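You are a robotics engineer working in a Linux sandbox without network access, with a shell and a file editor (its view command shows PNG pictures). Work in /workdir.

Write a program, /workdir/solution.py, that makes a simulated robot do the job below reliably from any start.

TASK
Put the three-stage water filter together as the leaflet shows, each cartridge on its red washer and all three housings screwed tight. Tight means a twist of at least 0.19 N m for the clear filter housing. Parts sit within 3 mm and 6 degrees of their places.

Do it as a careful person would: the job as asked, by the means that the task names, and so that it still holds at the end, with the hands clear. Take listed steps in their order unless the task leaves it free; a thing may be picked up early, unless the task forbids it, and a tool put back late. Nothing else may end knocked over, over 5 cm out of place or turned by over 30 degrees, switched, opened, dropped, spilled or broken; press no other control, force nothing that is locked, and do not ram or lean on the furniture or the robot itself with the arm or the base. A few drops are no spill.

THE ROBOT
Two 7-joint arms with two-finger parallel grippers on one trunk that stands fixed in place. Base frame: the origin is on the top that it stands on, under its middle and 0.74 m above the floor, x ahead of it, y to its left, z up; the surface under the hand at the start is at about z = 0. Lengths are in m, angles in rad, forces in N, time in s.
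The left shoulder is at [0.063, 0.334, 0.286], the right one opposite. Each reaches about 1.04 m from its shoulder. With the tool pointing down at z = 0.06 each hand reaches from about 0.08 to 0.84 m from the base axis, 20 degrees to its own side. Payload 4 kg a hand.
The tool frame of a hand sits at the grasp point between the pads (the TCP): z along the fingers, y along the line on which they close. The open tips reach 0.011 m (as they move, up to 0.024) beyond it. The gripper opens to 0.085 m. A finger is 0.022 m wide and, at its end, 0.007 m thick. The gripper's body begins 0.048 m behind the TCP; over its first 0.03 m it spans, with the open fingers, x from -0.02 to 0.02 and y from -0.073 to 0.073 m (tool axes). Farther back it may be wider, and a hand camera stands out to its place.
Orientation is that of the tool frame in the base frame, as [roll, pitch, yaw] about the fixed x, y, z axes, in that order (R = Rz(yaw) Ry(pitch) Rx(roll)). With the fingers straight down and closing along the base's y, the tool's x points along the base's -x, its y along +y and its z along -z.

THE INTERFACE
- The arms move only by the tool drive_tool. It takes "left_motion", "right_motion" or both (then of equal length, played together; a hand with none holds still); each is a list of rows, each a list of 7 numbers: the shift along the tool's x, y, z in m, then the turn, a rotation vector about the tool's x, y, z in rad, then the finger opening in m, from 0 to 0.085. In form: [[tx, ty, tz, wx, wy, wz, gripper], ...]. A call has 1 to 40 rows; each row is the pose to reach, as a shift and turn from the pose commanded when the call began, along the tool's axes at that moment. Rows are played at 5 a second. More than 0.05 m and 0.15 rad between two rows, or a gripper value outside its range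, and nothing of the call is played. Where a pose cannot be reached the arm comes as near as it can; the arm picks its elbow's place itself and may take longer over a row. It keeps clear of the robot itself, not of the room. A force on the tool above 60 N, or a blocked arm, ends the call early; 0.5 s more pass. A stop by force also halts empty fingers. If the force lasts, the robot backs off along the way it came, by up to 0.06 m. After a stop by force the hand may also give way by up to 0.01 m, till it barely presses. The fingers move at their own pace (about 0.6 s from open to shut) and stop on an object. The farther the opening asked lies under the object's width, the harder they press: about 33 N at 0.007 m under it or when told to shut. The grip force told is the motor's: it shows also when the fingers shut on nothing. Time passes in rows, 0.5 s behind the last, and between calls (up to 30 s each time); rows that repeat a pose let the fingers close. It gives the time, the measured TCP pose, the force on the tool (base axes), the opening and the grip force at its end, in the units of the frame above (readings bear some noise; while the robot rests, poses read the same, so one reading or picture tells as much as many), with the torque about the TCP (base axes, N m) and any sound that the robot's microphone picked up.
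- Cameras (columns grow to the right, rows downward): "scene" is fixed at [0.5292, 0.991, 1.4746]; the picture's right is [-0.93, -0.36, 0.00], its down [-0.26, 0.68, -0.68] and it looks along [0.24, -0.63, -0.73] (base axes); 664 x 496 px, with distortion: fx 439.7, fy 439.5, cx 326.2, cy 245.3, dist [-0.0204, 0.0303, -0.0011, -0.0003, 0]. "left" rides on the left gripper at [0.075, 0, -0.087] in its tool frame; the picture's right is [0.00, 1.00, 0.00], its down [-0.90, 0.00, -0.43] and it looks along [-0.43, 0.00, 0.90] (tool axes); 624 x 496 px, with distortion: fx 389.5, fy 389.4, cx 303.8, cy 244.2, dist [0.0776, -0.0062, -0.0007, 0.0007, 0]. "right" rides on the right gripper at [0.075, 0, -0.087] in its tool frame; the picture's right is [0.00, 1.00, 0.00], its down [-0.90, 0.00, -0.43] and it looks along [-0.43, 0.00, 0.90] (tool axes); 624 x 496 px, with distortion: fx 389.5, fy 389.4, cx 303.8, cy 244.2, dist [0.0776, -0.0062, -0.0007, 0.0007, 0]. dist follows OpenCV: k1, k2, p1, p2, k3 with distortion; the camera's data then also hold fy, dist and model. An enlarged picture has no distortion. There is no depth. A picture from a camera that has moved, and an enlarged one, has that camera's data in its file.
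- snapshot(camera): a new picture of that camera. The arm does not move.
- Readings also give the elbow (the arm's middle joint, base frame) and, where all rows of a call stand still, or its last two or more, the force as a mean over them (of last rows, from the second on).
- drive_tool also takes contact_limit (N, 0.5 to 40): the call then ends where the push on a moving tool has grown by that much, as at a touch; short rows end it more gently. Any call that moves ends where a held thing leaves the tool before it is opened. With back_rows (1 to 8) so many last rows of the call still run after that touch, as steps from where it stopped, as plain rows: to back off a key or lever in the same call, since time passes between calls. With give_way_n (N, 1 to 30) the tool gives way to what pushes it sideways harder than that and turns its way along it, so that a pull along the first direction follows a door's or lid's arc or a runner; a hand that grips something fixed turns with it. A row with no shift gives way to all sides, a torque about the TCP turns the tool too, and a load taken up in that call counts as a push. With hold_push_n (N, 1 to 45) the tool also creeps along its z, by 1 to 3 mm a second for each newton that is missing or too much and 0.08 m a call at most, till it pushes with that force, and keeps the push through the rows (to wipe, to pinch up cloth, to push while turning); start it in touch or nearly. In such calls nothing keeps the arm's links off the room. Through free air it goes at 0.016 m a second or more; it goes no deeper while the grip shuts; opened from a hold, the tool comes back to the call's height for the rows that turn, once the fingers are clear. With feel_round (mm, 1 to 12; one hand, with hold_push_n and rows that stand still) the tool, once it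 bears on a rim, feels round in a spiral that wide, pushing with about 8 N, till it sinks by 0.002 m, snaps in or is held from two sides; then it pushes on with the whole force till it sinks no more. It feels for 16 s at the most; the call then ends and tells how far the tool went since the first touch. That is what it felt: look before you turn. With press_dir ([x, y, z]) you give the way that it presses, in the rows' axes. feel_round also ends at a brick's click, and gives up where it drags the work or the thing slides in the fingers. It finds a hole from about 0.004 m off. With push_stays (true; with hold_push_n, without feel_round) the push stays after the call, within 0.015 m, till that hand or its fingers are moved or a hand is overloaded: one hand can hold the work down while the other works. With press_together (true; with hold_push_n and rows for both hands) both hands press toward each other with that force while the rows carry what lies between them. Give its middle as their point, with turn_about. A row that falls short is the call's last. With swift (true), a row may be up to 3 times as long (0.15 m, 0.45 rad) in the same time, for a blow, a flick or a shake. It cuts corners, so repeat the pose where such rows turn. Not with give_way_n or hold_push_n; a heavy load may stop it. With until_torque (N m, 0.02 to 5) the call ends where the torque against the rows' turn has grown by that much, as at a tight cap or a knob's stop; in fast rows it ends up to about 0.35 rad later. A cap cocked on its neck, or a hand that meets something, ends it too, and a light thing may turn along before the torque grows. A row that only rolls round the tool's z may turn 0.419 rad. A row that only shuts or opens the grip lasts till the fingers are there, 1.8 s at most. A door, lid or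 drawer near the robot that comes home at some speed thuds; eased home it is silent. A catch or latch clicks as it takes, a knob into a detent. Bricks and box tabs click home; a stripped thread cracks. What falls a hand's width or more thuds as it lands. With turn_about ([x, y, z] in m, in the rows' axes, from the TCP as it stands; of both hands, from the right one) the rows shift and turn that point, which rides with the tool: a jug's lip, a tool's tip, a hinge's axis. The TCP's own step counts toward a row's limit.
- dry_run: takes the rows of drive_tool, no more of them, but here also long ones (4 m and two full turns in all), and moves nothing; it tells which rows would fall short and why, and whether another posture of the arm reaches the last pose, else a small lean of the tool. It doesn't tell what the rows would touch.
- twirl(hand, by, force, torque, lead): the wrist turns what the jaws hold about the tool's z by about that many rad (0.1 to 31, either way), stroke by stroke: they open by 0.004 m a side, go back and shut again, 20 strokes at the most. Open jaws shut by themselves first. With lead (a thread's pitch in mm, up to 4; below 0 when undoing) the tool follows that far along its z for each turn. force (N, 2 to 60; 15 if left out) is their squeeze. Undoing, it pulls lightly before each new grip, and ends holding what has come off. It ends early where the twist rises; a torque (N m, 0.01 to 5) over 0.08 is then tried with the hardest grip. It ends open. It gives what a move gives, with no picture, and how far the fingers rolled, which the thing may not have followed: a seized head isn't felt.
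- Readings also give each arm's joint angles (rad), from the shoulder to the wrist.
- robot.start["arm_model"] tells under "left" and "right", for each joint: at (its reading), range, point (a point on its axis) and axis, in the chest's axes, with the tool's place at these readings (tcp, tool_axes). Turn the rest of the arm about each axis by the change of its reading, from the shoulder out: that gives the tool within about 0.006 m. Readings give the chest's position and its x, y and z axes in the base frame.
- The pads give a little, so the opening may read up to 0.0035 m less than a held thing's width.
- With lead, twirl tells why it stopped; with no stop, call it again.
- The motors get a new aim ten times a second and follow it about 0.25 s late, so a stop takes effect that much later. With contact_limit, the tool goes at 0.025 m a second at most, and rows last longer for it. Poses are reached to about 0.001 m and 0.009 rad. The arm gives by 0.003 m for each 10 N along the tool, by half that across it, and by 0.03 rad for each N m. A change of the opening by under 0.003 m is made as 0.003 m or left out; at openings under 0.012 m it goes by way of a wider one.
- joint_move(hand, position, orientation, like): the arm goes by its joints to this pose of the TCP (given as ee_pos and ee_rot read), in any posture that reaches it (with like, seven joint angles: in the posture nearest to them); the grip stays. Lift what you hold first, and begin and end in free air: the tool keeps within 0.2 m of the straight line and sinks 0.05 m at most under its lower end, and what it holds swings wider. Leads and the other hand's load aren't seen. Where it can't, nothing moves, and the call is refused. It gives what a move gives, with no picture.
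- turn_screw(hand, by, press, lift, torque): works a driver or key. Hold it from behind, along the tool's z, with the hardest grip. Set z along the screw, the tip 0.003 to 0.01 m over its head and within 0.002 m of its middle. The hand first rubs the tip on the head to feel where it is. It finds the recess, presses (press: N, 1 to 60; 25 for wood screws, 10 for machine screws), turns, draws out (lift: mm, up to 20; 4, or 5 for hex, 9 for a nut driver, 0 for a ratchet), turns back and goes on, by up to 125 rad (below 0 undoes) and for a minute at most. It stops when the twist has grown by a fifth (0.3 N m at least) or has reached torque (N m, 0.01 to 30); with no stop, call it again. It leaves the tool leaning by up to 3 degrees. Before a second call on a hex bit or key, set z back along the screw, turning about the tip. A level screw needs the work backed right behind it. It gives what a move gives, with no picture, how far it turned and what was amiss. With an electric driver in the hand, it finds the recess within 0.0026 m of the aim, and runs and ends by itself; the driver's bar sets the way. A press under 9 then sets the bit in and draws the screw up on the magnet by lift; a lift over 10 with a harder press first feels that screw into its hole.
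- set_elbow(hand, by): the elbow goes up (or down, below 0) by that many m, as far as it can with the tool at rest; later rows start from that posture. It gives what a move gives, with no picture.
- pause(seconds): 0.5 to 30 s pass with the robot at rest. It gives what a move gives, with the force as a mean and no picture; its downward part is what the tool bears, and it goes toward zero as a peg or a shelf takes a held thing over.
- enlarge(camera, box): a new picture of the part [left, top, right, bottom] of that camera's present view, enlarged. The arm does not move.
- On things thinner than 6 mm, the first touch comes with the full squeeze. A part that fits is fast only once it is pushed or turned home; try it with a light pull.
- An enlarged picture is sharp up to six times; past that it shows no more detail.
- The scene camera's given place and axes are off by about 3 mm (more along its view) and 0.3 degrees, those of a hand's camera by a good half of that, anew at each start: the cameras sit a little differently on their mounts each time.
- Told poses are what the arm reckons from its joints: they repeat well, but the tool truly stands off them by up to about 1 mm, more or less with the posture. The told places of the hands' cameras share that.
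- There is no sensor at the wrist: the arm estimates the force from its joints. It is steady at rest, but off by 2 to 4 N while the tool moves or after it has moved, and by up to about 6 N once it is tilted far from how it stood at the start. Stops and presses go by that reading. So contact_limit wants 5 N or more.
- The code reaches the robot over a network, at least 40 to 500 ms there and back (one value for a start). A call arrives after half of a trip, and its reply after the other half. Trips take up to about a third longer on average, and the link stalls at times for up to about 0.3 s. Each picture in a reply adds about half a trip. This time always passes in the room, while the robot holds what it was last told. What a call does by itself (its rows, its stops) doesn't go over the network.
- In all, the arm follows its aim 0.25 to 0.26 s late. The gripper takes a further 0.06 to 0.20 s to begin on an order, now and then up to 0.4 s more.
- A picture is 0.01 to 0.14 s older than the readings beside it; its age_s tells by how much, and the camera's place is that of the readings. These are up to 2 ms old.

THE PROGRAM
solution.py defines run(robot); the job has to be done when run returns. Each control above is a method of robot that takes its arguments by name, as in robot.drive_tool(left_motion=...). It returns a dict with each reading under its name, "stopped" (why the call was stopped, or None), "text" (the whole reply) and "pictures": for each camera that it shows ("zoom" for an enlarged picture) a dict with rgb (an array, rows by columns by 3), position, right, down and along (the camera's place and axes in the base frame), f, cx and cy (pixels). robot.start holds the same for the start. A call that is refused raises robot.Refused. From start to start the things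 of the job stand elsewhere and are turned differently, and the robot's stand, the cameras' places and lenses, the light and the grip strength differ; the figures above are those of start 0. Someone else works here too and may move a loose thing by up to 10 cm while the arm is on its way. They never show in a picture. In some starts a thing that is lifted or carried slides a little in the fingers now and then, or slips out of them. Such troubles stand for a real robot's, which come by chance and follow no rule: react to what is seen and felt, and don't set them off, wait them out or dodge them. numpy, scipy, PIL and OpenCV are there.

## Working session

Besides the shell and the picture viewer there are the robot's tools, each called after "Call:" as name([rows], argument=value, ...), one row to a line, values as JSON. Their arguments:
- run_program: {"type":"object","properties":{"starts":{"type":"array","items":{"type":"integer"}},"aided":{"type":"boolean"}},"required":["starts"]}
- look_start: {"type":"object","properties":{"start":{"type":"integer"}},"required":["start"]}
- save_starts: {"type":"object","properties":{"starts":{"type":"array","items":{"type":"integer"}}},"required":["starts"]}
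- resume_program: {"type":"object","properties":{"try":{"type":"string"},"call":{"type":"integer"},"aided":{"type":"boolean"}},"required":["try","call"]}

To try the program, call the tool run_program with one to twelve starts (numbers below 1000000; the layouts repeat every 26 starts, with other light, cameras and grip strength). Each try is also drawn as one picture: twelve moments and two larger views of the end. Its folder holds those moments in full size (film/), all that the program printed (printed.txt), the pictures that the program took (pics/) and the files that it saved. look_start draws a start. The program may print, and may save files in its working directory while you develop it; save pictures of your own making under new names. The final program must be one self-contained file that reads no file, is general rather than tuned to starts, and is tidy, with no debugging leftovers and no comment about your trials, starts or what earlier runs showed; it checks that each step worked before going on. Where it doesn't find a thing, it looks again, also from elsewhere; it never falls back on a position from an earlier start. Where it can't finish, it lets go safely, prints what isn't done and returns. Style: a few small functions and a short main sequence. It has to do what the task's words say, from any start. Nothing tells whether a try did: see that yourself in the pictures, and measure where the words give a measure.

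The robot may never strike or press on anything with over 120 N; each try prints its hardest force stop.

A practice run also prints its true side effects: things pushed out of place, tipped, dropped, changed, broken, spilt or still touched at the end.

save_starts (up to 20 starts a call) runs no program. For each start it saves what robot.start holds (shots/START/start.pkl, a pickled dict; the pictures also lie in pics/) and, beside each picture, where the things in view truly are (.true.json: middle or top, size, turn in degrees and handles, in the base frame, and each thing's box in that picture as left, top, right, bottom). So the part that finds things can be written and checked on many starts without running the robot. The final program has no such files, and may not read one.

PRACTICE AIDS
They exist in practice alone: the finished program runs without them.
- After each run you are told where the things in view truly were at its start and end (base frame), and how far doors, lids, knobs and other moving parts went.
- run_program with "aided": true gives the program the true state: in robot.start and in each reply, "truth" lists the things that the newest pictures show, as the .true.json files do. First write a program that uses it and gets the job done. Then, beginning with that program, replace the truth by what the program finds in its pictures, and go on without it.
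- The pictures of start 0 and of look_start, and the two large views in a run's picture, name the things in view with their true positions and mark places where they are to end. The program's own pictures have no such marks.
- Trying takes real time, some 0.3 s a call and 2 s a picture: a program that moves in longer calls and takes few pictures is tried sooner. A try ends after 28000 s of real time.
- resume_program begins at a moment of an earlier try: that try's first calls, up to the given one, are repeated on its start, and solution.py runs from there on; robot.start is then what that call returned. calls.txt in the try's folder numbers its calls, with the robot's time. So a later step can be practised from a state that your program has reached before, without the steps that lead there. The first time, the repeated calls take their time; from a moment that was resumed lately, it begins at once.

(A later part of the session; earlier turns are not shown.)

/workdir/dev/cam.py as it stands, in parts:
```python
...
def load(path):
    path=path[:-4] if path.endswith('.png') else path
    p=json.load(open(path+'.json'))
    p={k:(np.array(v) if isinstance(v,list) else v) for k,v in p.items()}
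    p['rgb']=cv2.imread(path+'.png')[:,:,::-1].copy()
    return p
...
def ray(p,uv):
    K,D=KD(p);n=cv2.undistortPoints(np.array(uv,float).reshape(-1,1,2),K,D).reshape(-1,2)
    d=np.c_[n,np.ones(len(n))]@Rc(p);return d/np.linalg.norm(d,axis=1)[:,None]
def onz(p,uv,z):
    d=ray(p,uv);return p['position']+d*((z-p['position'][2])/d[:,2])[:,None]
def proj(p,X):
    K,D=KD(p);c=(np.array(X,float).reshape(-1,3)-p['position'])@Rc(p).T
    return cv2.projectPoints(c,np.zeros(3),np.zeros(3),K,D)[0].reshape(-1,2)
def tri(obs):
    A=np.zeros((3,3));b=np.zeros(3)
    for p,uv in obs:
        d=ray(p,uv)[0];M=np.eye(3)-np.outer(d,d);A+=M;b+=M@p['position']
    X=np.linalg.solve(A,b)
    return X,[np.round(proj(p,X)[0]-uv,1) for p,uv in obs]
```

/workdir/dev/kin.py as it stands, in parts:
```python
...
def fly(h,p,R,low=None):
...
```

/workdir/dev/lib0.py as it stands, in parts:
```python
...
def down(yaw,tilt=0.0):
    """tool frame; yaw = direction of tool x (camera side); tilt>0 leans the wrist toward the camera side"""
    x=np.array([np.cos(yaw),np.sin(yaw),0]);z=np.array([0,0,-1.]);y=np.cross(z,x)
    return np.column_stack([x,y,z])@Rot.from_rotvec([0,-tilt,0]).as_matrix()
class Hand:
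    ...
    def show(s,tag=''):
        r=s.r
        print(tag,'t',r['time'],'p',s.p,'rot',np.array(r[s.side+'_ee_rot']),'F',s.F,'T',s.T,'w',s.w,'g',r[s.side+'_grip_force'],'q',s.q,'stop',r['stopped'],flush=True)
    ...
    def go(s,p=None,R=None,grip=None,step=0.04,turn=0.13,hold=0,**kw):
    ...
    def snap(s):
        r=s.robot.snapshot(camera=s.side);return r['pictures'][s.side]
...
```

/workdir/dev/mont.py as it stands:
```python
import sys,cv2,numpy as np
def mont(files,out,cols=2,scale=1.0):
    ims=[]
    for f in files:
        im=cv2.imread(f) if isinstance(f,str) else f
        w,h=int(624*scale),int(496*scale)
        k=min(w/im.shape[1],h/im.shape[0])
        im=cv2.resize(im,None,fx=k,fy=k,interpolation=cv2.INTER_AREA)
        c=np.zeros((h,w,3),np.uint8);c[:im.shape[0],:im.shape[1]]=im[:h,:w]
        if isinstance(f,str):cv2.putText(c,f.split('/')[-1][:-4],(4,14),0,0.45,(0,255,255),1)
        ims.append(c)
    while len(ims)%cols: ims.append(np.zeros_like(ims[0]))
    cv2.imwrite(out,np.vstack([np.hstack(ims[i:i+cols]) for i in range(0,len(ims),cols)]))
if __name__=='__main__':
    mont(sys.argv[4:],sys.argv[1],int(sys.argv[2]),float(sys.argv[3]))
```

Call:
resume_program(try="007_start12", call=69, aided=true)

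```text
start 12: the program ran to its end; ended at 205 s after 5 calls; force stops 0; side effects: none; picture: runs/010_start12/film.png
truly, at the start (base frame, m): water filter base middle [0.372, -0.018, 0.106], turned 90.0 degrees; red sealing washer middle [0.468, -0.385, 0.016], turned 90.0 degrees; red sealing washer middle [0.468, -0.315, 0.016], turned 90.0 degrees; red sealing washer middle [0.468, -0.245, 0.016], turned 90.0 degrees; white sediment cartridge middle [0.375, -0.315, 0.054], turned 90.0 degrees; black carbon cartridge middle [0.375, -0.245, 0.054], turned 90.0 degrees; orange resin cartridge middle [0.375, -0.385, 0.054], turned 90.0 degrees; clear filter housing middle [0.465, 0.233, 0.065], turned 90.0 degrees; clear filter housing middle [0.375, 0.295, 0.065], turned 90.0 degrees; clear filter housing middle [0.465, 0.357, 0.065], turned 90.0 degrees; rack crank middle [0.3, -0.59, 0.492], turned to 0.0 degrees (shut 0.0, open 1080.0); cartridge tray middle [0.42, -0.315, 0.01], turned 90.0 degrees; housing tray middle [0.42, 0.295, 0.007], turned 90.0 degrees; water filter leaflet middle [0.177, 0.018, 0.133], turned 93.0 degrees
truly, at the end (base frame, m): water filter base middle [0.372, -0.018, 0.106], turned 90.0 degrees; red sealing washer middle [0.468, -0.385, 0.016], turned 90.0 degrees; red sealing washer middle [0.468, -0.315, 0.016], turned 90.0 degrees; red sealing washer middle [0.371, -0.128, 0.055], turned 79.0 degrees; white sediment cartridge middle [0.372, -0.127, 0.107], turned 90.0 degrees; black carbon cartridge middle [0.375, -0.245, 0.054], turned 90.0 degrees; orange resin cartridge middle [0.375, -0.385, 0.054], turned 90.0 degrees; clear filter housing middle [0.465, 0.233, 0.065], turned 90.0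 degrees; clear filter housing middle [0.371, -0.128, 0.101], turned 92.0 degrees; clear filter housing middle [0.465, 0.357, 0.065], turned 90.0 degrees; cartridge tray middle [0.42, -0.315, 0.01], turned 90.0 degrees; water filter leaflet middle [0.177, 0.018, 0.133], turned 93.0 degrees
truly, parts that move: rack crank turns from 0 (shut) to 1080 (open) degrees: 0 at the start, 0 to 0 on the way, 0 at the end
371, -0.128, 0.106] -66.0 0 [([0.372, -0.018], 90.0)] 
   | fingers rolled: 6.004 | strokes: 3
twirl t 193.2 p [ 0.3713 -0.1279  0.1575] yaw -2.550 F [-0.5 -0.9  0.7] Tz -0.07 w 0.07 0.1 [0.371, -0.128, 0.101] 93.0 0 [([0.372, -0.018], 90.0)] the twist at the wrist rose to the torque asked for
   | fingers rolled: 9.355 | strokes: 5 | stopped: the twist at the wrist rose to the torque asked for
twirl t 204.7 p [ 0.371  -0.1284  0.1579] yaw -2.616 F [0.1 0.1 0.5] Tz -0.1 w 0.0704 0.0 [0.371, -0.128, 0.101] 92.0 0 [([0.372, -0.018], 90.0)] the twist at the wrist rose to the torque asked for
   | fingers rolled: 0.017 | strokes: 2 | stopped: the twist at the wrist rose to the torque asked for
```

```bash
cd /workdir; grep -v '^\s*\.*$' runs/010_start12/printed.txt | cut -c1-430; python3 dev/mont.py view/m.jpg 4 0.6 $(ls runs/010_start12/film/*.png)
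```

```text
twirl t 92.8 p [ 0.371  -0.1284  0.1647] yaw -2.569 F [-0.1 -0.1  0.4] Tz 0.0 w 0.0692 0.0 [0.371, -0.128, 0.11] 33.0 0 [([0.372, -0.018], 90.0)] 
   | fingers rolled: 0.995 | strokes: 1
twirl t 107.7 p [ 0.371  -0.1282  0.1638] yaw 2.770 F [0.  0.2 0.4] Tz 0.03 w 0.0692 0.1 [0.371, -0.128, 0.109] -82.0 0 [([0.372, -0.018], 90.0)] 
   | fingers rolled: 2.007 | strokes: 3
twirl t 139.0 p [ 0.3712 -0.1279  0.1608] yaw 3.049 F [ 0.3 -0.1  0.5] Tz 0.07 w 0.07 0.0 [0.371, -0.128, 0.106] -66.0 0 [([0.372, -0.018], 90.0)] 
   | fingers rolled: 6.004 | strokes: 3
twirl t 193.2 p [ 0.3713 -0.1279  0.1575] yaw -2.550 F [-0.5 -0.9  0.7] Tz -0.07 w 0.07 0.1 [0.371, -0.128, 0.101] 93.0 0 [([0.372, -0.018], 90.0)] the twist at the wrist rose to the torque asked for
   | fingers rolled: 9.355 | strokes: 5 | stopped: the twist at the wrist rose to the torque asked for
twirl t 204.7 p [ 0.371  -0.1284  0.1579] yaw -2.616 F [0.1 0.1 0.5] Tz -0.1 w 0.0704 0.0 [0.371, -0.128, 0.101] 92.0 0 [([0.372, -0.018], 90.0)] the twist at the wrist rose to the torque asked for
   | fingers rolled: 0.017 | strokes: 2 | stopped: the twist at the wrist rose to the torque asked for
```

```bash
cd /workdir/dev; cat > e7.py <<'E'
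def run(robot):
    R=Hand(robot,'right');L=Hand(robot,'left')
    L.go(L.p+[0,0,0.05]);R.go(R.p+[0,0,0.1])
    fly(L,[0.35,0.33,0.36],down(0),None);L.go(grip=0.066,hold=2)
    # right camera looks along +y, level
    fly(R,[0.35,0.0,0.50],down(-np.pi/2,1.05));R.snap()
    L.go(None,down(-np.pi/2));L.show();R.snap()
    L.go([0.33,0.55,0.36])
    R.go([0.30,0.0,0.33],down(-np.pi/2,0.6));R.show();R.snap()
    fly(R,[0.33,0.09,0.27],down(0,0.0));R.snap()
    R.go([0.33,0.0,0.27]);R.snap()
    R.go([0.33,0.1,0.45]);fly(R,[0.33,0.15,0.42],down(np.pi*0.9,0.0));R.snap()
    print(' '*1800)
E
cat lib0.py kin.py e7.py > ../solution.py
```

```text
(no output)
```

Call:
run_program(starts=[7])

```text
start 7: the program ran to its end; ended at 46 s after 18 calls; force stops 0; side effects: none; picture: runs/011_start7/film.png
truly, at the start (base frame, m): water filter base middle [0.202, 0.197, 0.106], turned -87.0 degrees; red sealing washer middle [0.191, 0.573, 0.016], turned -96.0 degrees; red sealing washer middle [0.184, 0.504, 0.016], turned -96.0 degrees; red sealing washer middle [0.177, 0.434, 0.016], turned -96.0 degrees; white sediment cartridge middle [0.276, 0.494, 0.054], turned -96.0 degrees; black carbon cartridge middle [0.269, 0.425, 0.054], turned -96.0 degrees; orange resin cartridge middle [0.283, 0.564, 0.054], turned -96.0 degrees; clear filter housing middle [0.17, -0.053, 0.065], turned -97.0 degrees; clear filter housing middle [0.252, -0.125, 0.065], turned -97.0 degrees; clear filter housing middle [0.155, -0.176, 0.065], turned -97.0 degrees; water filter leaflet middle [0.524, 0.213, 0.133], turned -94.0 degrees; housing tray middle [0.207, -0.12, 0.007], turned -97.0 degrees; cartridge tray middle [0.231, 0.499, 0.01], turned -96.0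 degrees
truly, at the end (base frame, m): water filter base middle [0.202, 0.197, 0.106], turned -87.0 degrees; red sealing washer middle [0.191, 0.573, 0.016], turned -96.0 degrees; red sealing washer middle [0.184, 0.504, 0.016], turned -96.0 degrees; red sealing washer middle [0.177, 0.434, 0.016], turned -96.0 degrees; white sediment cartridge middle [0.276, 0.494, 0.054], turned -96.0 degrees; black carbon cartridge middle [0.269, 0.425, 0.054], turned -96.0 degrees; orange resin cartridge middle [0.283, 0.564, 0.054], turned -96.0 degrees; clear filter housing middle [0.17, -0.053, 0.065], turned -97.0 degrees; clear filter housing middle [0.252, -0.125, 0.065], turned -97.0 degrees; clear filter housing middle [0.155, -0.176, 0.065], turned -97.0 degrees; cartridge tray middle [0.231, 0.499, 0.01], turned -96.0 degrees; water filter leaflet middle [0.524, 0.213, 0.133], turned -94.0 degrees
 -0.0002  0.3291] rot [ 3.142  0.601 -1.569] F [1.5 0.2 0.5] T [-0.19  0.19  0.27] w 0.0853 g 0.1 q [ 0.48  -0.005 -0.087  1.976 -0.639  0.927 -1.808] stop None
plan [ 0.9967  0.4822  0.0003  1.3431 -0.0002  1.3163 -0.9963] 0.7257190448383752
fly t 33.0 p [0.3298 0.0899 0.2701] rot [3.142 0.    0.   ] F [-0.2  1.1 -1.3] T [-0.18 -0.21  0.08] w 0.0853 g 0.0 q [ 0.993  0.482 -0.005  1.344  0.002  1.316 -0.998] stop None
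   | 
plan [ 1.0557  0.6545  0.      0.5595 -0.0001  1.9276  1.7719] 0.11445343918157747
fly t 45.4 p [0.33   0.1498 0.4202] rot [-3.14   0.003  2.83 ] F [ 0.   1.5 -0.2] T [-0.21 -0.06  0.04] w 0.0853 g 0.1 q [ 1.044  0.658 -0.044  0.555  0.031  1.932  1.761] stop None
   |
```

```bash
cd /workdir; grep -v '^\s*\.*$' runs/011_start7/printed.txt | cut -c1-230; python3 dev/mont.py view/m.jpg 3 1 $(ls runs/011_start7/pics/*.png | tail -6)
```

```text
plan [-0.0017 -0.0526  0.0026  1.7398  0.0001  1.4543  0.0044] 0.5877122818204095
fly t 8.6 p [0.3503 0.3299 0.3599] rot [3.141 0.    0.   ] F [ 0.7 -0.4 -0.6] T [ 0.01  0.16 -0.21] w 0.0853 g 0.1 q [-0.038 -0.051 -0.031  1.738 -0.002  1.454  0.007] stop None
   | 
plan [ 0.2069 -0.0318  0.002   1.7711 -1.0736  1.3104 -1.5234] 0.7316082685538525
fly t 22.1 p [0.3494 0.0004 0.5002] rot [ 3.14   1.051 -1.573] F [0.4 0.3 0.7] T [-0.14 -0.04  0.12] w 0.0853 g 0.0 q [ 0.344 -0.037  0.131  1.777 -1.07   1.304 -1.527] stop None
   | 
 t 25.7 p [0.35   0.3303 0.36  ] rot [-3.138 -0.002 -1.574] F [ 0.1  0.5 -1.7] T [-0.13  0.08 -0.21] w 0.0663 g 0.0 q [ 0.023 -0.056  0.028  1.744  0.     1.452  1.58 ] stop None
 t 29.6 p [ 0.3003 -0.0002  0.3291] rot [ 3.142  0.601 -1.569] F [1.5 0.2 0.5] T [-0.19  0.19  0.27] w 0.0853 g 0.1 q [ 0.48  -0.005 -0.087  1.976 -0.639  0.927 -1.808] stop None
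plan [ 0.9967  0.4822  0.0003  1.3431 -0.0002  1.3163 -0.9963] 0.7257190448383752
fly t 33.0 p [0.3298 0.0899 0.2701] rot [3.142 0.    0.   ] F [-0.2  1.1 -1.3] T [-0.18 -0.21  0.08] w 0.0853 g 0.0 q [ 0.993  0.482 -0.005  1.344  0.002  1.316 -0.998] stop None
   | 
plan [ 1.0557  0.6545  0.      0.5595 -0.0001  1.9276  1.7719] 0.11445343918157747
fly t 45.4 p [0.33   0.1498 0.4202] rot [-3.14   0.003  2.83 ] F [ 0.   1.5 -0.2] T [-0.21 -0.06  0.04] w 0.0853 g 0.1 q [ 1.044  0.658 -0.044  0.555  0.031  1.932  1.761] stop None
   | 
```

View /workdir/view/m.jpg

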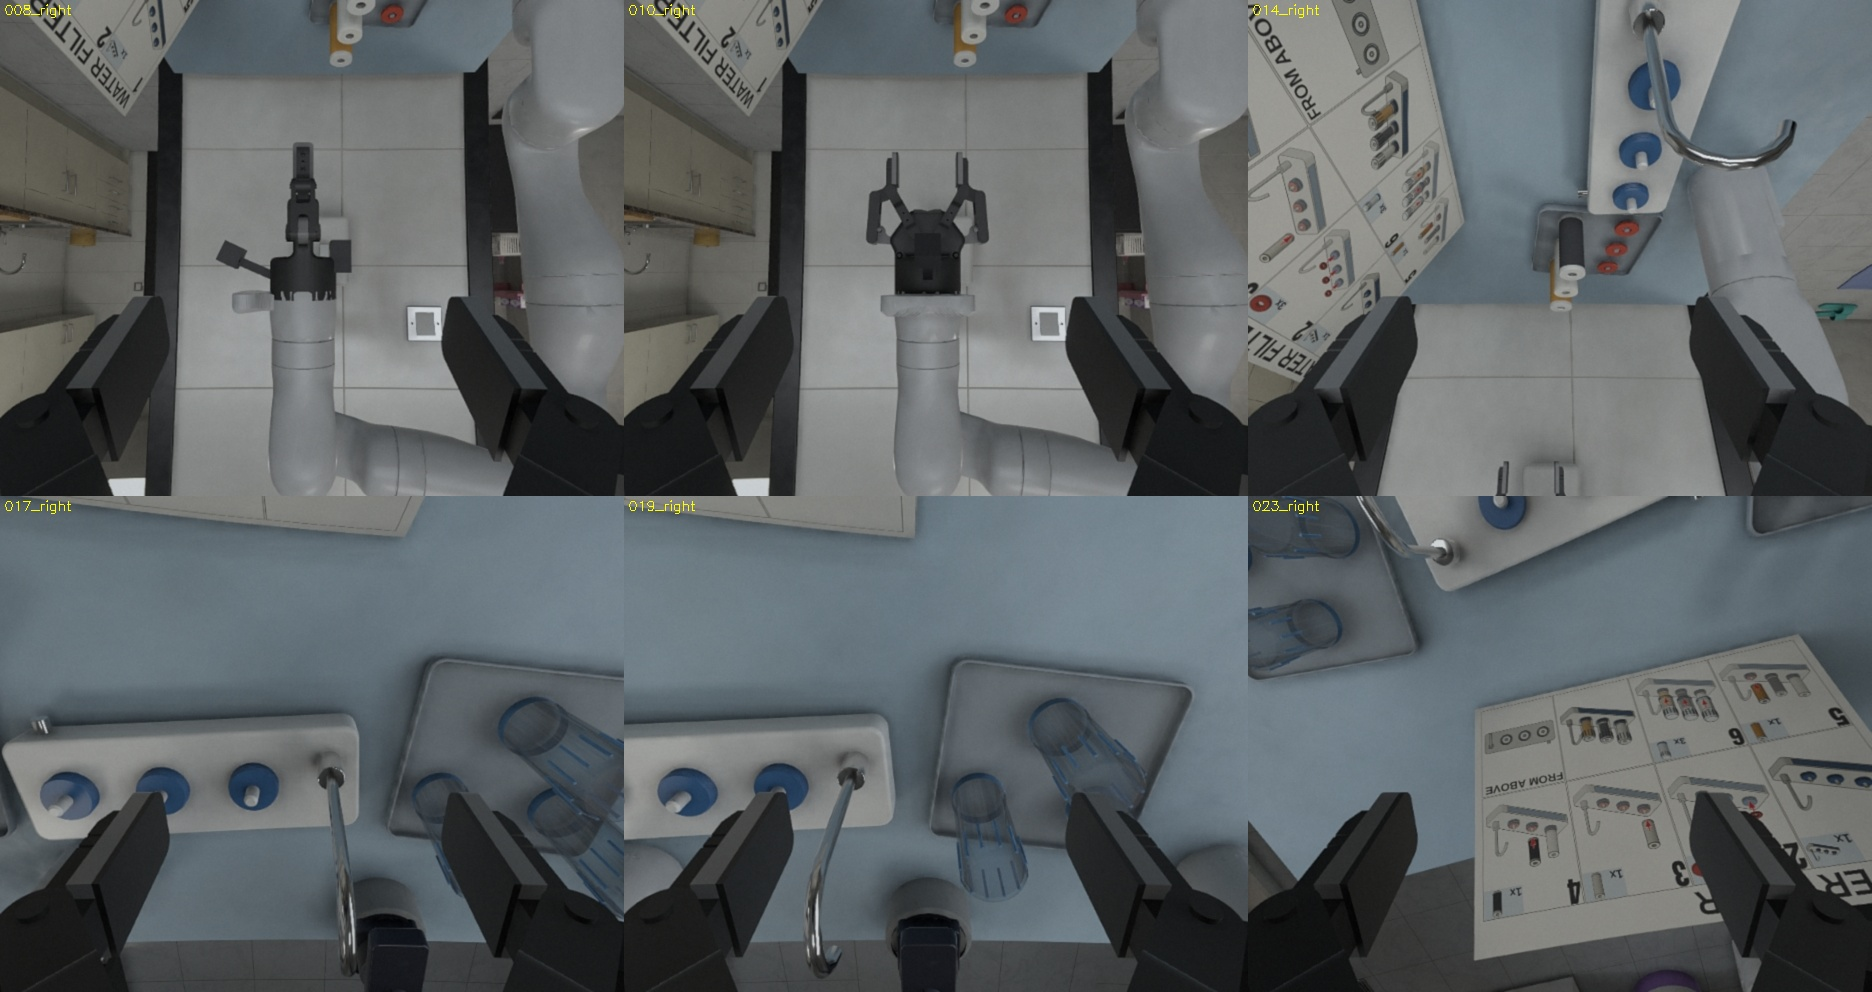

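```bash
cd /workdir; cat > /tmp/t.py <<'E'
import sys;sys.path.insert(0,'/workdir/dev')
from cam import *
d='runs/011_start7/pics/'
a,b,c,e,f,g=[load(d+n+'_right') for n in ('008','010','014','017','019','023')]
outs=[]
for p in (a,b):
    xs=np.arange(-0.11,0.11,0.0004);zs=np.arange(-0.20,0.04,0.0004)
    X,Z=np.meshgrid(xs,zs)
    uv=proj(p,np.c_[0.35+X.ravel(),np.full(X.size,0.33),0.36-Z.ravel()]).reshape(*X.shape,2).astype(np.float32)
    im=cv2.remap(p['rgb'][:,:,::-1],uv[...,0],uv[...,1],cv2.INTER_CUBIC);im=np.clip(im*1.5,0,255).astype(np.uint8)
    for x in np.arange(-0.1,0.11,0.02):
        i=int((x+0.11)/0.0004);cv2.line(im,(i,0),(i,600),(0,200,255),1);cv2.putText(im,'%d'%round(x*1000),(i+2,12),0,0.4,(0,0,255))
    for z in np.arange(-0.18,0.04,0.02):
        i=int((z+0.2)/0.0004);cv2.line(im,(0,i),(550,i),(0,200,255),1);cv2.putText(im,'%d'%round(z*1000),(2,i-2),0,0.4,(0,0,255))
    outs.append(im)
cv2.imwrite('view/m.jpg',np.hstack(outs))
B=np.array([0.202,0.197]);th=np.radians(-87);M=np.array([[np.cos(th),np.sin(th)],[-np.sin(th),np.cos(th)]])
loc=lambda X:np.r_[M@(X[:2]-B),X[2]]
X,r=tri([(e,(331,281)),(f,(227,281)),(g,(192,55)),(c,(401,20))]);print('tap foot',loc(X),r)
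# tap lies in plane local x=const
def onplane(p,uv,x):
    d=ray(p,uv);n=np.r_[M[0],0];t=(x+M[0]@B-p['position']@n)/(d@n);return np.array([loc(v) for v in p['position']+d*t[:,None]])
print(onplane(c,[(402,50),(412,100),(425,135),(450,157),(485,163),(520,155),(541,135),(542,122)],loc(X)[0]))
B=np.array([0.524,0.213]);th=np.radians(-94);M=np.array([[np.cos(th),np.sin(th)],[-np.sin(th),np.cos(th)]])
X,r=tri([(e,(404,41)),(f,(291,41)),(g,(227,213))]);print('leaf bottom r',loc(X),r)
X,r=tri([(c,(218,219)),(g,(552,138))]);print('leaf bottom l',loc(X),r)
print('top r',onplane(g,[(226,464)],0.21), 'top l',onplane(a,[(128,115)],-0.21))
print('table end',onz(a,[(180,72),(460,72)],0),onz(c,[(200,304),(420,304)],0))
print('pole foot',onz(e,[(388,382)],0.0),onz(e,[(388,382)],0.03))
E
python3 /tmp/t.py
```

```text
tap foot [0.132  0.0172 0.0599] [array([-0.1,  0.7]), array([2.6, 0.9]), array([2.8, 1.6]), array([0.7, 0.5])]
[[ 0.132   0.0208  0.0943]
 [ 0.132   0.0202  0.146 ]
 [ 0.132   0.0163  0.1776]
 [ 0.132   0.0046  0.1962]
 [ 0.132  -0.0139  0.2021]
 [ 0.132  -0.0341  0.1973]
 [ 0.132  -0.0494  0.1827]
 [ 0.132  -0.0529  0.1723]]
leaf bottom r [ 0.2107 -0.0963 -0.0062] [array([-0.9,  0.4]), array([1.5, 1.5]), array([0.7, 0.8])]
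leaf bottom l [-0.2199 -0.0935 -0.0098] [array([-0.8,  0.2]), array([-0.3, -1. ])]
top r [[0.21   0.0502 0.2635]] top l [[-0.21    0.0513  0.2596]]
table end [[ 0.6414  0.7962 -0.    ]
 [-0.0219  0.8025 -0.    ]] [[ 0.5558  0.7999 -0.    ]
 [ 0.0139  0.7985  0.    ]]
pole foot [[ 0.05   -0.0111  0.    ]] [[ 0.0798 -0.0026  0.03  ]]
```

View /workdir/view/m.jpg

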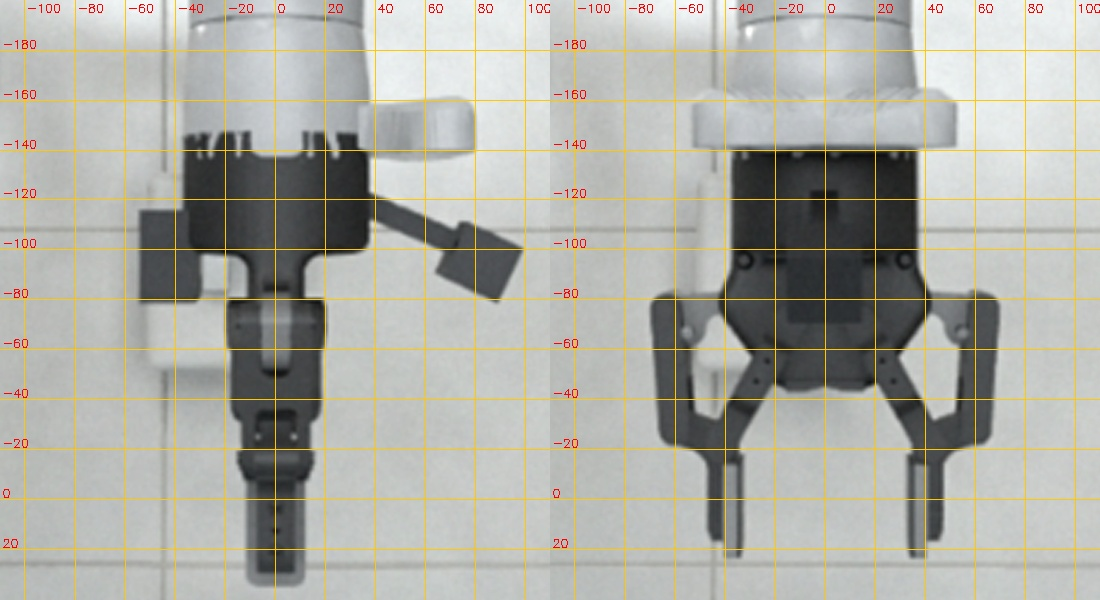

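```bash
cd /workdir; cat > /tmp/t.py <<'E'
import sys;sys.path.insert(0,'/workdir/dev')
from cam import *
S={s:load(f'shots/{s}/pics/000_scene') for s in (1,2,3,6,8,9,15,16)}
print('rail hanger top',tri([(S[1],(990-664,120)),(S[3],(206,672-496)),(S[6],(396,1180-992)),(S[8],(1862-1328,1051-992)),(S[15],(361,1077-992)),(S[16],(1107-664,1150-992))]))
print('towel low left',tri([(S[1],(1152-664,393)),(S[3],(417,941-496)),(S[6],(487,1345-992)),(S[15],(468,1275-992)),(S[2],(1792-1328,153)),(S[9],(477,172))]))
print('towel low right',tri([(S[6],(620,1317-992)),(S[15],(597,1258-992)),(S[2],(1924-1328,153))]))
print('rail end',tri([(S[6],(188,1243-992)),(S[8],(1645-1328,1108-992)),(S[15],(139,1126-992)),(S[16],(765-664,1262-992))]))
print('mast top',tri([(S[1],(1002-664,35)),(S[3],(323,527-496)),(S[6],(360,1072-992)),(S[2],(1668-1328,36))]))
print('mast knee',tri([(S[1],(1001-664,103)),(S[3],(324,592-496)),(S[6],(358,1120-992)),(S[2],(1668-1328,88))]))
print('mast low',tri([(S[1],(1047-664,275)),(S[3],(375,778-496)),(S[6],(391,1280-992)),(S[2],(1706-1328,265))]))
E
python3 /tmp/t.py | cut -c1-200
```

```text
rail hanger top (array([-0.5458, -0.9928,  1.0169]), [array([6.6, 5.6]), array([-6.4, -1.5]), array([ 2.1, -2.9]), array([-0.9,  0.3]), array([-2.6,  1.5]), array([ 0.8, -1.5])])
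towel low left (array([-0.3601, -1.0223,  0.684 ]), [array([ 2.9, -0.4]), array([-7.2, -3.3]), array([ 4.8, -1.3]), array([-2.6,  2.2]), array([-3. , -0.6]), array([11.6,  5.9])])
towel low right (array([-0.0838, -1.0236,  0.6677]), [array([-3.6, -0.8]), array([3.1, 1.6]), array([ 0.6, -1.1])])
rail end (array([-0.8484, -0.9998,  0.979 ]), [array([ 1. , -1.2]), array([2.3, 1. ]), array([-2.7,  1.9]), array([-0.3, -2.8])])
mast top (array([-0.1329,  0.0584,  0.8544]), [array([3.4, 1.1]), array([-1.8,  0.7]), array([-0.6, -1.3]), array([-0.9, -0.3])])
mast knee (array([-0.1359,  0.0506,  0.6938]), [array([ 3.6, -4.6]), array([-2.8,  0.8]), array([0.3, 2.2]), array([-1.1,  1. ])])
mast low (array([0.0212, 0.0472, 0.0786]), [array([0.1, 2. ]), array([-5. , -0.5]), array([ 2.7, -2.9]), array([1.5, 1.3])])
```

```bash
cd /workdir; cat > /tmp/t.py <<'E'
import sys;sys.path.insert(0,'/workdir/dev')
from cam import *
d='runs/011_start7/pics/'
e,f=[load(d+n+'_right') for n in ('017','019')]
print(tri([(e,(369,432)),(f,(277,432))]),tri([(e,(427,432)),(f,(333,432))]))
ims=[]
for s,c in ((13,(310,320)),(4,(320,290)),(11,(250,305)),(5,(470,310))):
    p=load(f'shots/{s}/pics/000_scene');im=p['rgb'][:,:,::-1].copy()
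    k=4;x0,y0=c[0]-60,c[1]-75
    im=cv2.resize(im[y0:y0+120,x0:x0+120],None,fx=k,fy=k,interpolation=cv2.INTER_CUBIC)
    a=np.linspace(0,6.3,30)
    for z in (0,0.1):
        cv2.polylines(im,[((proj(p,np.c_[0.055*np.cos(a),0.055*np.sin(a),0*a+z])-[x0,y0]+.5)*k).astype(np.int32)],0,(0,255,0))
    cv2.polylines(im,[((proj(p,[[0,0,0.08],[-0.135,0,0.7]])-[x0,y0]+.5)*k).astype(np.int32)],0,(0,255,255))
    cv2.polylines(im,[((proj(p,[[0.02,0.047,0.08],[-0.135,0.05,0.7]])-[x0,y0]+.5)*k).astype(np.int32)],0,(0,0,255))
    ims.append(im)
cv2.imwrite('view/m.jpg',np.hstack(ims))
E
python3 /tmp/t.py | cut -c1-300
```

```text
(array([0.074 , 0.027 , 0.0882]), [array([0. , 0.1]), array([-0. , -0.1])]) (array([ 0.0792, -0.027 ,  0.0918]), [array([0.1, 0.6]), array([-0. , -0.5])])
```

View /workdir/view/m.jpg

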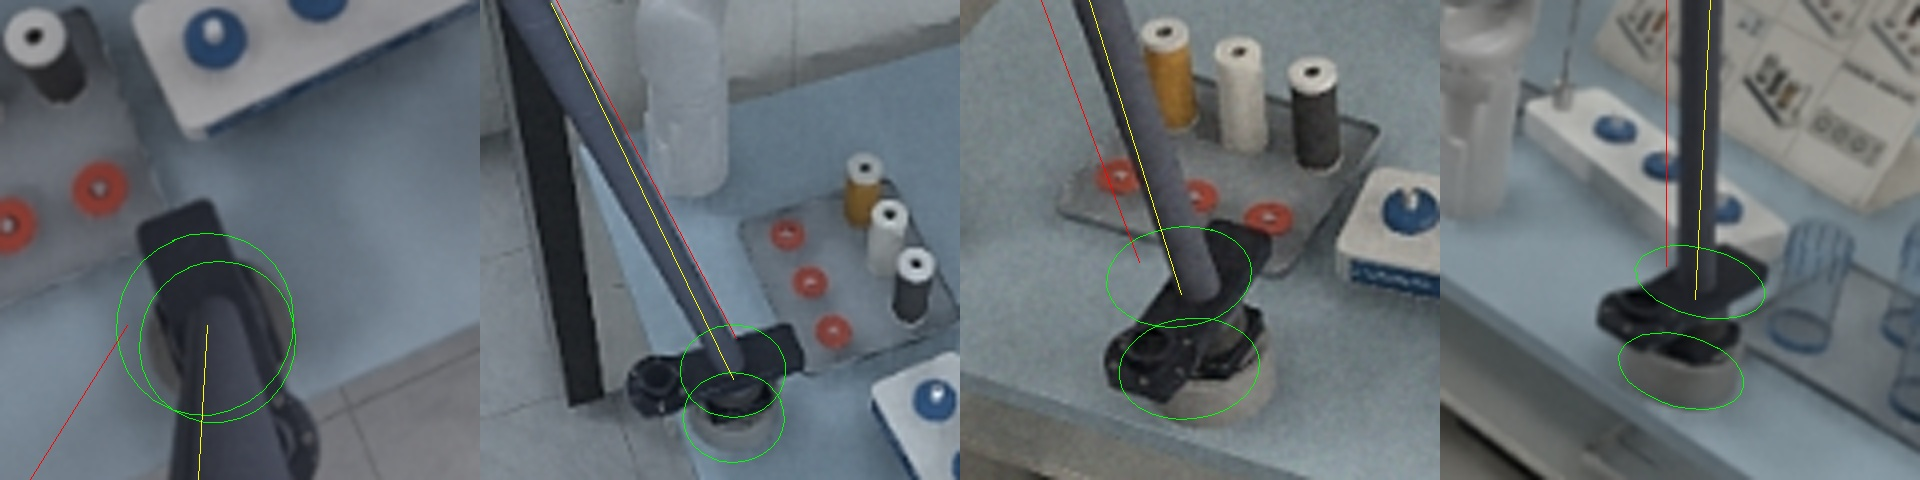

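```bash
cd /workdir/dev
cat > p1_geo.py <<'E'
"""Assembles the three-stage water filter: washers, cartridges, then housings screwed tight."""
from collections import namedtuple
from itertools import product

import cv2
import numpy as np
from scipy.spatial.transform import Rotation

X, Y, UP = np.eye(3)

# Sizes in m. A part is gripped `depth` under its top, at `pad` from the fingertips; `seat` is its foot's height when in.
Kind = namedtuple("Kind", "name radius height depth pad seat")
WASHER = Kind("washer", 0.020, 0.005, 0.0025, 0.004, 0.052)
CARTRIDGE = Kind("cartridge", 0.020, 0.100, 0.015, 0.015, 0.057)
HOUSING = Kind("housing", 0.028, 0.122, 0.015, 0.015, 0.049)
STAGES = ("white", "black", "orange")  # the leaflet's order, from the inlet to the tap
SOCKETS = (-0.110, -0.025, 0.060)  # along the base, from its middle toward the tap
SOCKET_TOP, SPIGOT_TOP, BASE_TOP, TRAY_FLOOR, PEG_TOP = 0.052, 0.072, 0.038, 0.004, 0.013
PITCH, THREAD_TURNS = 0.003, 3


class Trouble(Exception):
    """A step did not work out."""


# ---------------------------------------------------------------- geometry

def unit(v):
    return v / np.linalg.norm(v, axis=-1, keepdims=True)


def turn(axis, angles):
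    return Rotation.from_rotvec(np.multiply.outer(np.asarray(angles, float), axis)).as_matrix()


def downward(yaw, tilt=0.0):
    """Tool axes with the fingers down and the camera's side facing `yaw`; `tilt` leans the wrist to that side."""
    return turn(UP, yaw) @ np.diag([1.0, -1.0, -1.0]) @ turn(Y, -tilt)


def circle(radius, z, count=24):
    a = np.arange(count) * 2 * np.pi / count
    return np.column_stack([radius * np.cos(a), radius * np.sin(a), np.full(count, z)])


def cylinder(a, b, radius):
    """A solid, given as its function of distance."""
    a, b = np.asarray(a, float), np.asarray(b, float)
    axis, half = unit(b - a), np.linalg.norm(b - a) / 2

    def distance(points):
        offset = points - (a + b) / 2
        along = offset @ axis
        side = np.sqrt(np.maximum((offset ** 2).sum(-1) - along ** 2, 0)) - radius
        end = np.abs(along) - half
        return np.hypot(np.maximum(side, 0), np.maximum(end, 0)) + np.minimum(np.maximum(side, end), 0)
    return distance


def block(faces, origin=(0, 0, 0), yaw=0.0):
    """A convex solid from faces (outward normal, offset) in a frame of its own."""
    faces = np.array(faces, float)
    normals = faces[:, :3] @ turn(UP, yaw).T
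    return lambda points: ((points - origin) @ normals.T - faces[:, 3]).max(-1)


def tip_reach(opening):
    """How far the fingertips stand beyond the TCP."""
    return 0.024 - 0.0575 + np.sqrt(0.0575 ** 2 - (opening / 2 - 0.006) ** 2)


def hand_points(opening):
    """Points on the gripper and its cameras, in tool axes."""
    y, tip = opening / 2, tip_reach(opening)
    profile = [(0.011, y, tip), (0.011, y + 0.007, tip), (0.011, y + 0.013, tip - 0.008), (0.011, y + 0.013, tip - 0.022),
               (0.014, y + 0.014, tip - 0.035), (0.014, y + 0.033, tip - 0.042), (0.019, y, tip - 0.055),
               (0.012, y / 2 + 0.051, tip / 2 - 0.05), (0.012, 0.070, -0.065), (0.012, 0.070, -0.083)]
    fingers = [(a * x, b * y, z) for x, y, z in profile for a in (-1, 0, 1) for b in (-1, 1)]
    camera = [(x, b * 0.014, z) for x, z in ((0.05, -0.105), (0.064, -0.09), (0.089, -0.078), (0.1, -0.1)) for b in (-1, 1)]
    collar = [(x, y, -0.137) for x in (0.05, 0.08) for y in (-0.047, 0, 0.047)]
    return np.vstack([fingers, camera, collar, circle(0.038, -0.098, 10), circle(0.038, -0.14, 10)])
E
cat > p2_arm.py <<'E'


# ---------------------------------------------------------------- the arms

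LINK_RADIUS = 0.05
SWIVELS = np.radians(np.arange(-75, 76, 15))


def euler_zyz(axes):
    """Both sets of z, y, z joint angles that give these axes."""
    a = np.arctan2(axes[:, 1, 2], axes[:, 0, 2])
    b = np.arccos(np.clip(axes[:, 2, 2], -1, 1))
    c = np.arctan2(axes[:, 2, 1], -axes[:, 2, 0])
    return np.column_stack([a, b, c]), np.column_stack([a - np.copysign(np.pi, a), -b, c - np.copysign(np.pi, c)])


class Arm:
    """One arm: its kinematics, its last readings and its moves."""

    def __init__(self, robot, side):
        self.robot, self.side = robot, side
        model, chest = robot.start["arm_model"][side], np.array(robot.start["chest position"])
        self.joints = list(zip(np.array(model["point"]) + chest, unit(np.array(model["axis"])), model["at"]))
        self.tool = np.array(model["tcp"]) + chest, np.array(model["tool_axes"]).T
        self.low, self.high = np.array(model["range"]).T
        points, axes, tcp, tool = (v[0] for v in self.forward(np.zeros(7)))
        self.signs, self.stretched = np.sign(axes.sum(1)), tool
        self.shoulder = np.append(points[0, :2], points[1, 2])
        self.lengths = np.diff([*points[[1, 3, 5], 2], tcp[2]])
        self.opening, self.held, self.camera_shift = 0.085, None, np.zeros(3)
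        self.note(robot.start)

    def note(self, reply):
        """Takes over the readings of a reply; gives the reason if the call was stopped."""
        self.p = np.array(reply[self.side + "_ee_pos"])
        self.axes = Rotation.from_euler("xyz", reply[self.side + "_ee_rot"]).as_matrix()
        self.q = np.array(reply[self.side + "_joint angles"])
        self.width, self.twist = reply[self.side + "_width"], reply[self.side + "_wrist_torque"][2]
        return reply["stopped"]

    def forward(self, q):
        """Joint points, joint axes, TCP and tool axes for rows of joint angles."""
        q = np.atleast_2d(q)
        rotation, shift, points, axes = np.tile(np.eye(3), (len(q), 1, 1)), np.zeros((len(q), 3)), [], []
        for (point, axis, at), angles in zip(self.joints, q.T):
            points.append(rotation @ point + shift)
            axes.append(rotation @ axis)
            rotation = rotation @ turn(axis, angles - at)
            shift = points[-1] - rotation @ point
        return np.stack(points, 1), np.stack(axes, 1), rotation @ self.tool[0] + shift, rotation @ self.tool[1]

    def postures(self, p, axes):
        """Rough joint angles for a tool pose, for each swing of the elbow; out of range where it is too far or near."""
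        upper, fore, hand = self.lengths
        wrist = p - hand * axes[:, 2] - self.shoulder
        d = np.linalg.norm(wrist)
        bend = np.arccos(np.clip((d * d - upper ** 2 - fore ** 2) / (2 * upper * fore), -1, 1))
        lift = np.arctan2(fore * np.sin(bend), upper + fore * np.cos(bend))
        shoulder = turn(wrist / d, SWIVELS) @ turn(UP, np.arctan2(wrist[1], wrist[0])) @ turn(Y, np.arccos(wrist[2] / d) - lift)
        rest = (shoulder @ turn(Y, bend)).transpose(0, 2, 1) @ axes @ self.stretched.T
        return self.signs * np.vstack([np.column_stack([a, np.full(len(a), bend), b])
                                       for a, b in product(euler_zyz(shoulder), euler_zyz(rest))])

    def follow(self, q, p, axes):
        """The joint angles near q that give a tool pose exactly."""
        for _ in range(4):
            points, hinges, tcp, tool = (v[0] for v in self.forward(q))
            error = np.append(p - tcp, Rotation.from_matrix(axes @ tool.T).as_rotvec())
            jacobian = np.hstack([np.cross(hinges, tcp - points), hinges])
            q = q + jacobian @ np.linalg.solve(jacobian.T @ jacobian + 1e-4 * np.eye(6), error)
        return q

    def slack(self, q):
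        """How far the joints are from their ends, and the elbow from being stretched."""
        return np.minimum(np.minimum(q - self.low, self.high - q).min(-1), q[..., 3] - 0.35)

    def link_points(self, q):
        points, _, tcp, tool = self.forward(q)
        elbow, wrist = points[:, 3], points[:, 5]
        return np.stack([self.shoulder + s * (elbow - self.shoulder) for s in (0.75, 1)]
                        + [elbow + s * (wrist - elbow) for s in (0.25, 0.5, 0.75, 1)]
                        + [tcp - s * tool[:, :, 2] for s in (0.25, 0.2)], 1)

    def column(self):
        return cylinder(self.shoulder * [1, 1, 0], self.shoulder + 0.05 * UP, LINK_RADIUS + 0.012)

    def solids(self):
        points = self.forward(self.q)[0][0]
        links = [(self.shoulder, points[3], LINK_RADIUS), (points[3], points[5], LINK_RADIUS), (points[5], self.p, 0.085)]
        return [self.column()] + [cylinder(a - 0.04 * unit(b - a), b + 0.04 * unit(b - a), r + 0.012) for a, b, r in links]

    def drive(self, rows, **limits):
        rows = [[float(v) for v in row] for row in rows]
        return self.note(self.robot.drive_tool(**{self.side + "_motion": rows}, **limits))

    def slide(self, p, axes=None, step=0.03, **limits):
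        """Moves the tool in a straight line; gives the reason if it was stopped."""
        shift = self.axes.T @ (p - self.p)
        twist = np.zeros(3) if axes is None else Rotation.from_matrix(self.axes.T @ axes).as_rotvec()
        count = int(np.clip(np.ceil(max(np.linalg.norm(shift) / step, np.linalg.norm(twist) / 0.12)), 1, 40))
        return self.drive([[*shift * i / count, *twist * i / count, self.opening] for i in range(1, count + 1)], **limits)

    def grip(self, opening):
        self.opening = opening
        return self.drive([[0] * 6 + [opening]] * 2)

    def swing(self, q):
        """Goes to a posture by the joints; gives the reason if it was stopped."""
        _, _, p, axes = (v[0] for v in self.forward(q))
        orientation = Rotation.from_matrix(axes).as_euler("xyz")
        try:
            return self.note(self.robot.joint_move(hand=self.side, position=p.tolist(),
                                                   orientation=orientation.tolist(), like=q.tolist()))
        except self.robot.Refused as refusal:
            return f"refused: {refusal}"
E
cat > p3_plan.py <<'E'


# ---------------------------------------------------------------- planning

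def gaps(arm, q, body, solids):
    """For each posture and solid, the gap to the arm's links and to the points `body` that ride on its tool."""
    _, _, p, axes = arm.forward(q)
    links, riders = arm.link_points(q), p[:, None] + body @ axes.transpose(0, 2, 1)
    return np.column_stack([np.minimum(solid(links).min(1) - LINK_RADIUS, solid(riders).min(1)) for solid in solids])


def route(arm, goal, body, solids):
    """Postures that lead from the present one to the goal in straight, free joint moves."""
    need = np.minimum(0.025, gaps(arm, np.array([arm.q, goal]), body, solids).min(0) - 0.003)

    def free(a, b):
        q = np.linspace(a, b, 3 + int(np.abs(b - a) @ [30, 30, 20, 20, 12, 12, 4]))
        return all((gaps(arm, part, body, solids) >= need).all() for part in (q[::6], q))

    if free(arm.q, goal):
        return [goal]
    random = np.random.default_rng(0)
    for spread, count in product((0.15, 0.3, 0.5, 0.8), (1, 2)):
        shares = np.sort(random.random((300, count, 1)), 1)
        vias = arm.q + shares * (goal - arm.q) + random.normal(0, spread, (300, count, 7))
        usable = (arm.slack(vias) > 0.05).all(1) & (gaps(arm, vias.reshape(-1, 7), body, solids) >= need).reshape(300, -1).all(1)
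        paths = [np.vstack([arm.q, via, goal]) for via in vias[usable]]
        for path in sorted(paths, key=lambda path: np.linalg.norm(np.diff(path, axis=0), axis=1).sum())[:60]:
            if all(free(a, b) for a, b in zip(path, path[1:])):
                return list(path[1:])
    raise Trouble("no free way for the arm")


def travel(arm, goal, body, solids):
    """Takes the arm along a free route, in pieces short enough for joint_move to run them straight."""
    start = arm.q
    for end in route(arm, goal, body, solids):
        pieces = int(np.ceil(max(np.abs(end - start)[:6].max(), 1e-3) / 0.9))
        for q in np.linspace(start, end, pieces + 1)[1:]:
            stopped = arm.swing(q)
            if stopped:
                raise Trouble(f"the {arm.side} arm was stopped on its way ({stopped})")
        start = end


def best_postures(arm, poses, solids):
    """(cost, posture at the first pose) for the ways in which the arm can pass through all these tool poses."""
    q = np.array([arm.postures(p, axes) for p, axes in poses])
    slack = np.minimum(arm.slack(q).min(0), np.abs(q[..., 5]).min(0) + 0.1)
    steady = (np.abs(np.diff(q[..., :6], axis=0)) < 0.9).all((0, 2)) & (np.abs(np.diff(q[..., 6], axis=0)) < 2).all(0)
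    usable = np.flatnonzero((slack > 0.06) & steady)
    if not len(usable):
        return []
    links = arm.link_points(q[:, usable].reshape(-1, 7)).reshape(len(poses), len(usable), -1, 3)
    gap = np.min([solid(links).min((0, 2)) for solid in solids], 0) - LINK_RADIUS
    cost = (6 * np.maximum(0.35 - slack[usable], 0) + 30 * np.maximum(0.05 - gap, 0)
            + 0.4 * np.abs(SWIVELS[usable % len(SWIVELS)]) + 0.3 * (np.abs(q[0, usable, 2]) > 1.6))
    return [(c, posture) for c, posture, g in zip(cost, q[0, usable], gap) if g > 0.01]
E
cat > e8.py <<'E'

import pickle
SAVED=[]
def keep(reply,camera,tag):
    pic=dict(reply['pictures'][camera]);pic['tag']=tag;pic['truth']=reply.get('truth');return pic
def run(robot):
    arms=[Arm(robot,s) for s in ('left','right')]
    mast=[cylinder([0.02,0,0],[0.02,0,0.1],0.065),cylinder([0.005,0,0.08],[-0.165,0,0.85],0.03)]
    pics=[]
    for arm in arms:
        arm.slide(arm.p+UP*np.clip(0.36-arm.p[2],0,0.06))
    for arm,other in (sorted(arms,key=lambda a:abs(a.p[1])),sorted(arms,key=lambda a:-abs(a.p[1]))):
        s=np.sign(arm.shoulder[1])
        wrist=np.array([0.33,0.19*s,0.70])
        solids=mast+other.solids()+[arm.column(),block([[0,0,1,0.28]])]
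        for k,(roll,tilt) in enumerate(((0,0.14),(0.45,0.14),(0.45,-0.4),(0,-0.4))):
            axes=turn(X,roll*s)@downward(0,tilt);p=wrist+arm.lengths[2]*axes[:,2]
            if k==0:
                opts=best_postures(arm,[(p,axes)],solids)
                q=min(opts,key=lambda o:o[0]+0.15*np.abs(o[1]-arm.q).sum())[1]
                q=arm.follow(q,p,axes)
                print(arm.side,arm.q,q.round(2),len(route(arm,q,hand_points(0.085),solids)))
                travel(arm,q,hand_points(0.085),solids)
            else: print(arm.slide(p,axes,step=0.045),np.round(arm.p-p,4),arm.q)
            r=robot.snapshot(camera=arm.side);pics.append(keep(r,arm.side,(arm.side,k)));pics[-1]['tool']=(arm.p,arm.axes,arm.width)
        axes=downward(0);arm.slide(wrist+arm.lengths[2]*axes[:,2],axes,step=0.045)
    pickle.dump(pics,open('survey.pkl','wb'))
    print(' '*2000)
E
cat p1_geo.py p2_arm.py p3_plan.py e8.py > ../solution.py
```

```text
(no output)
```

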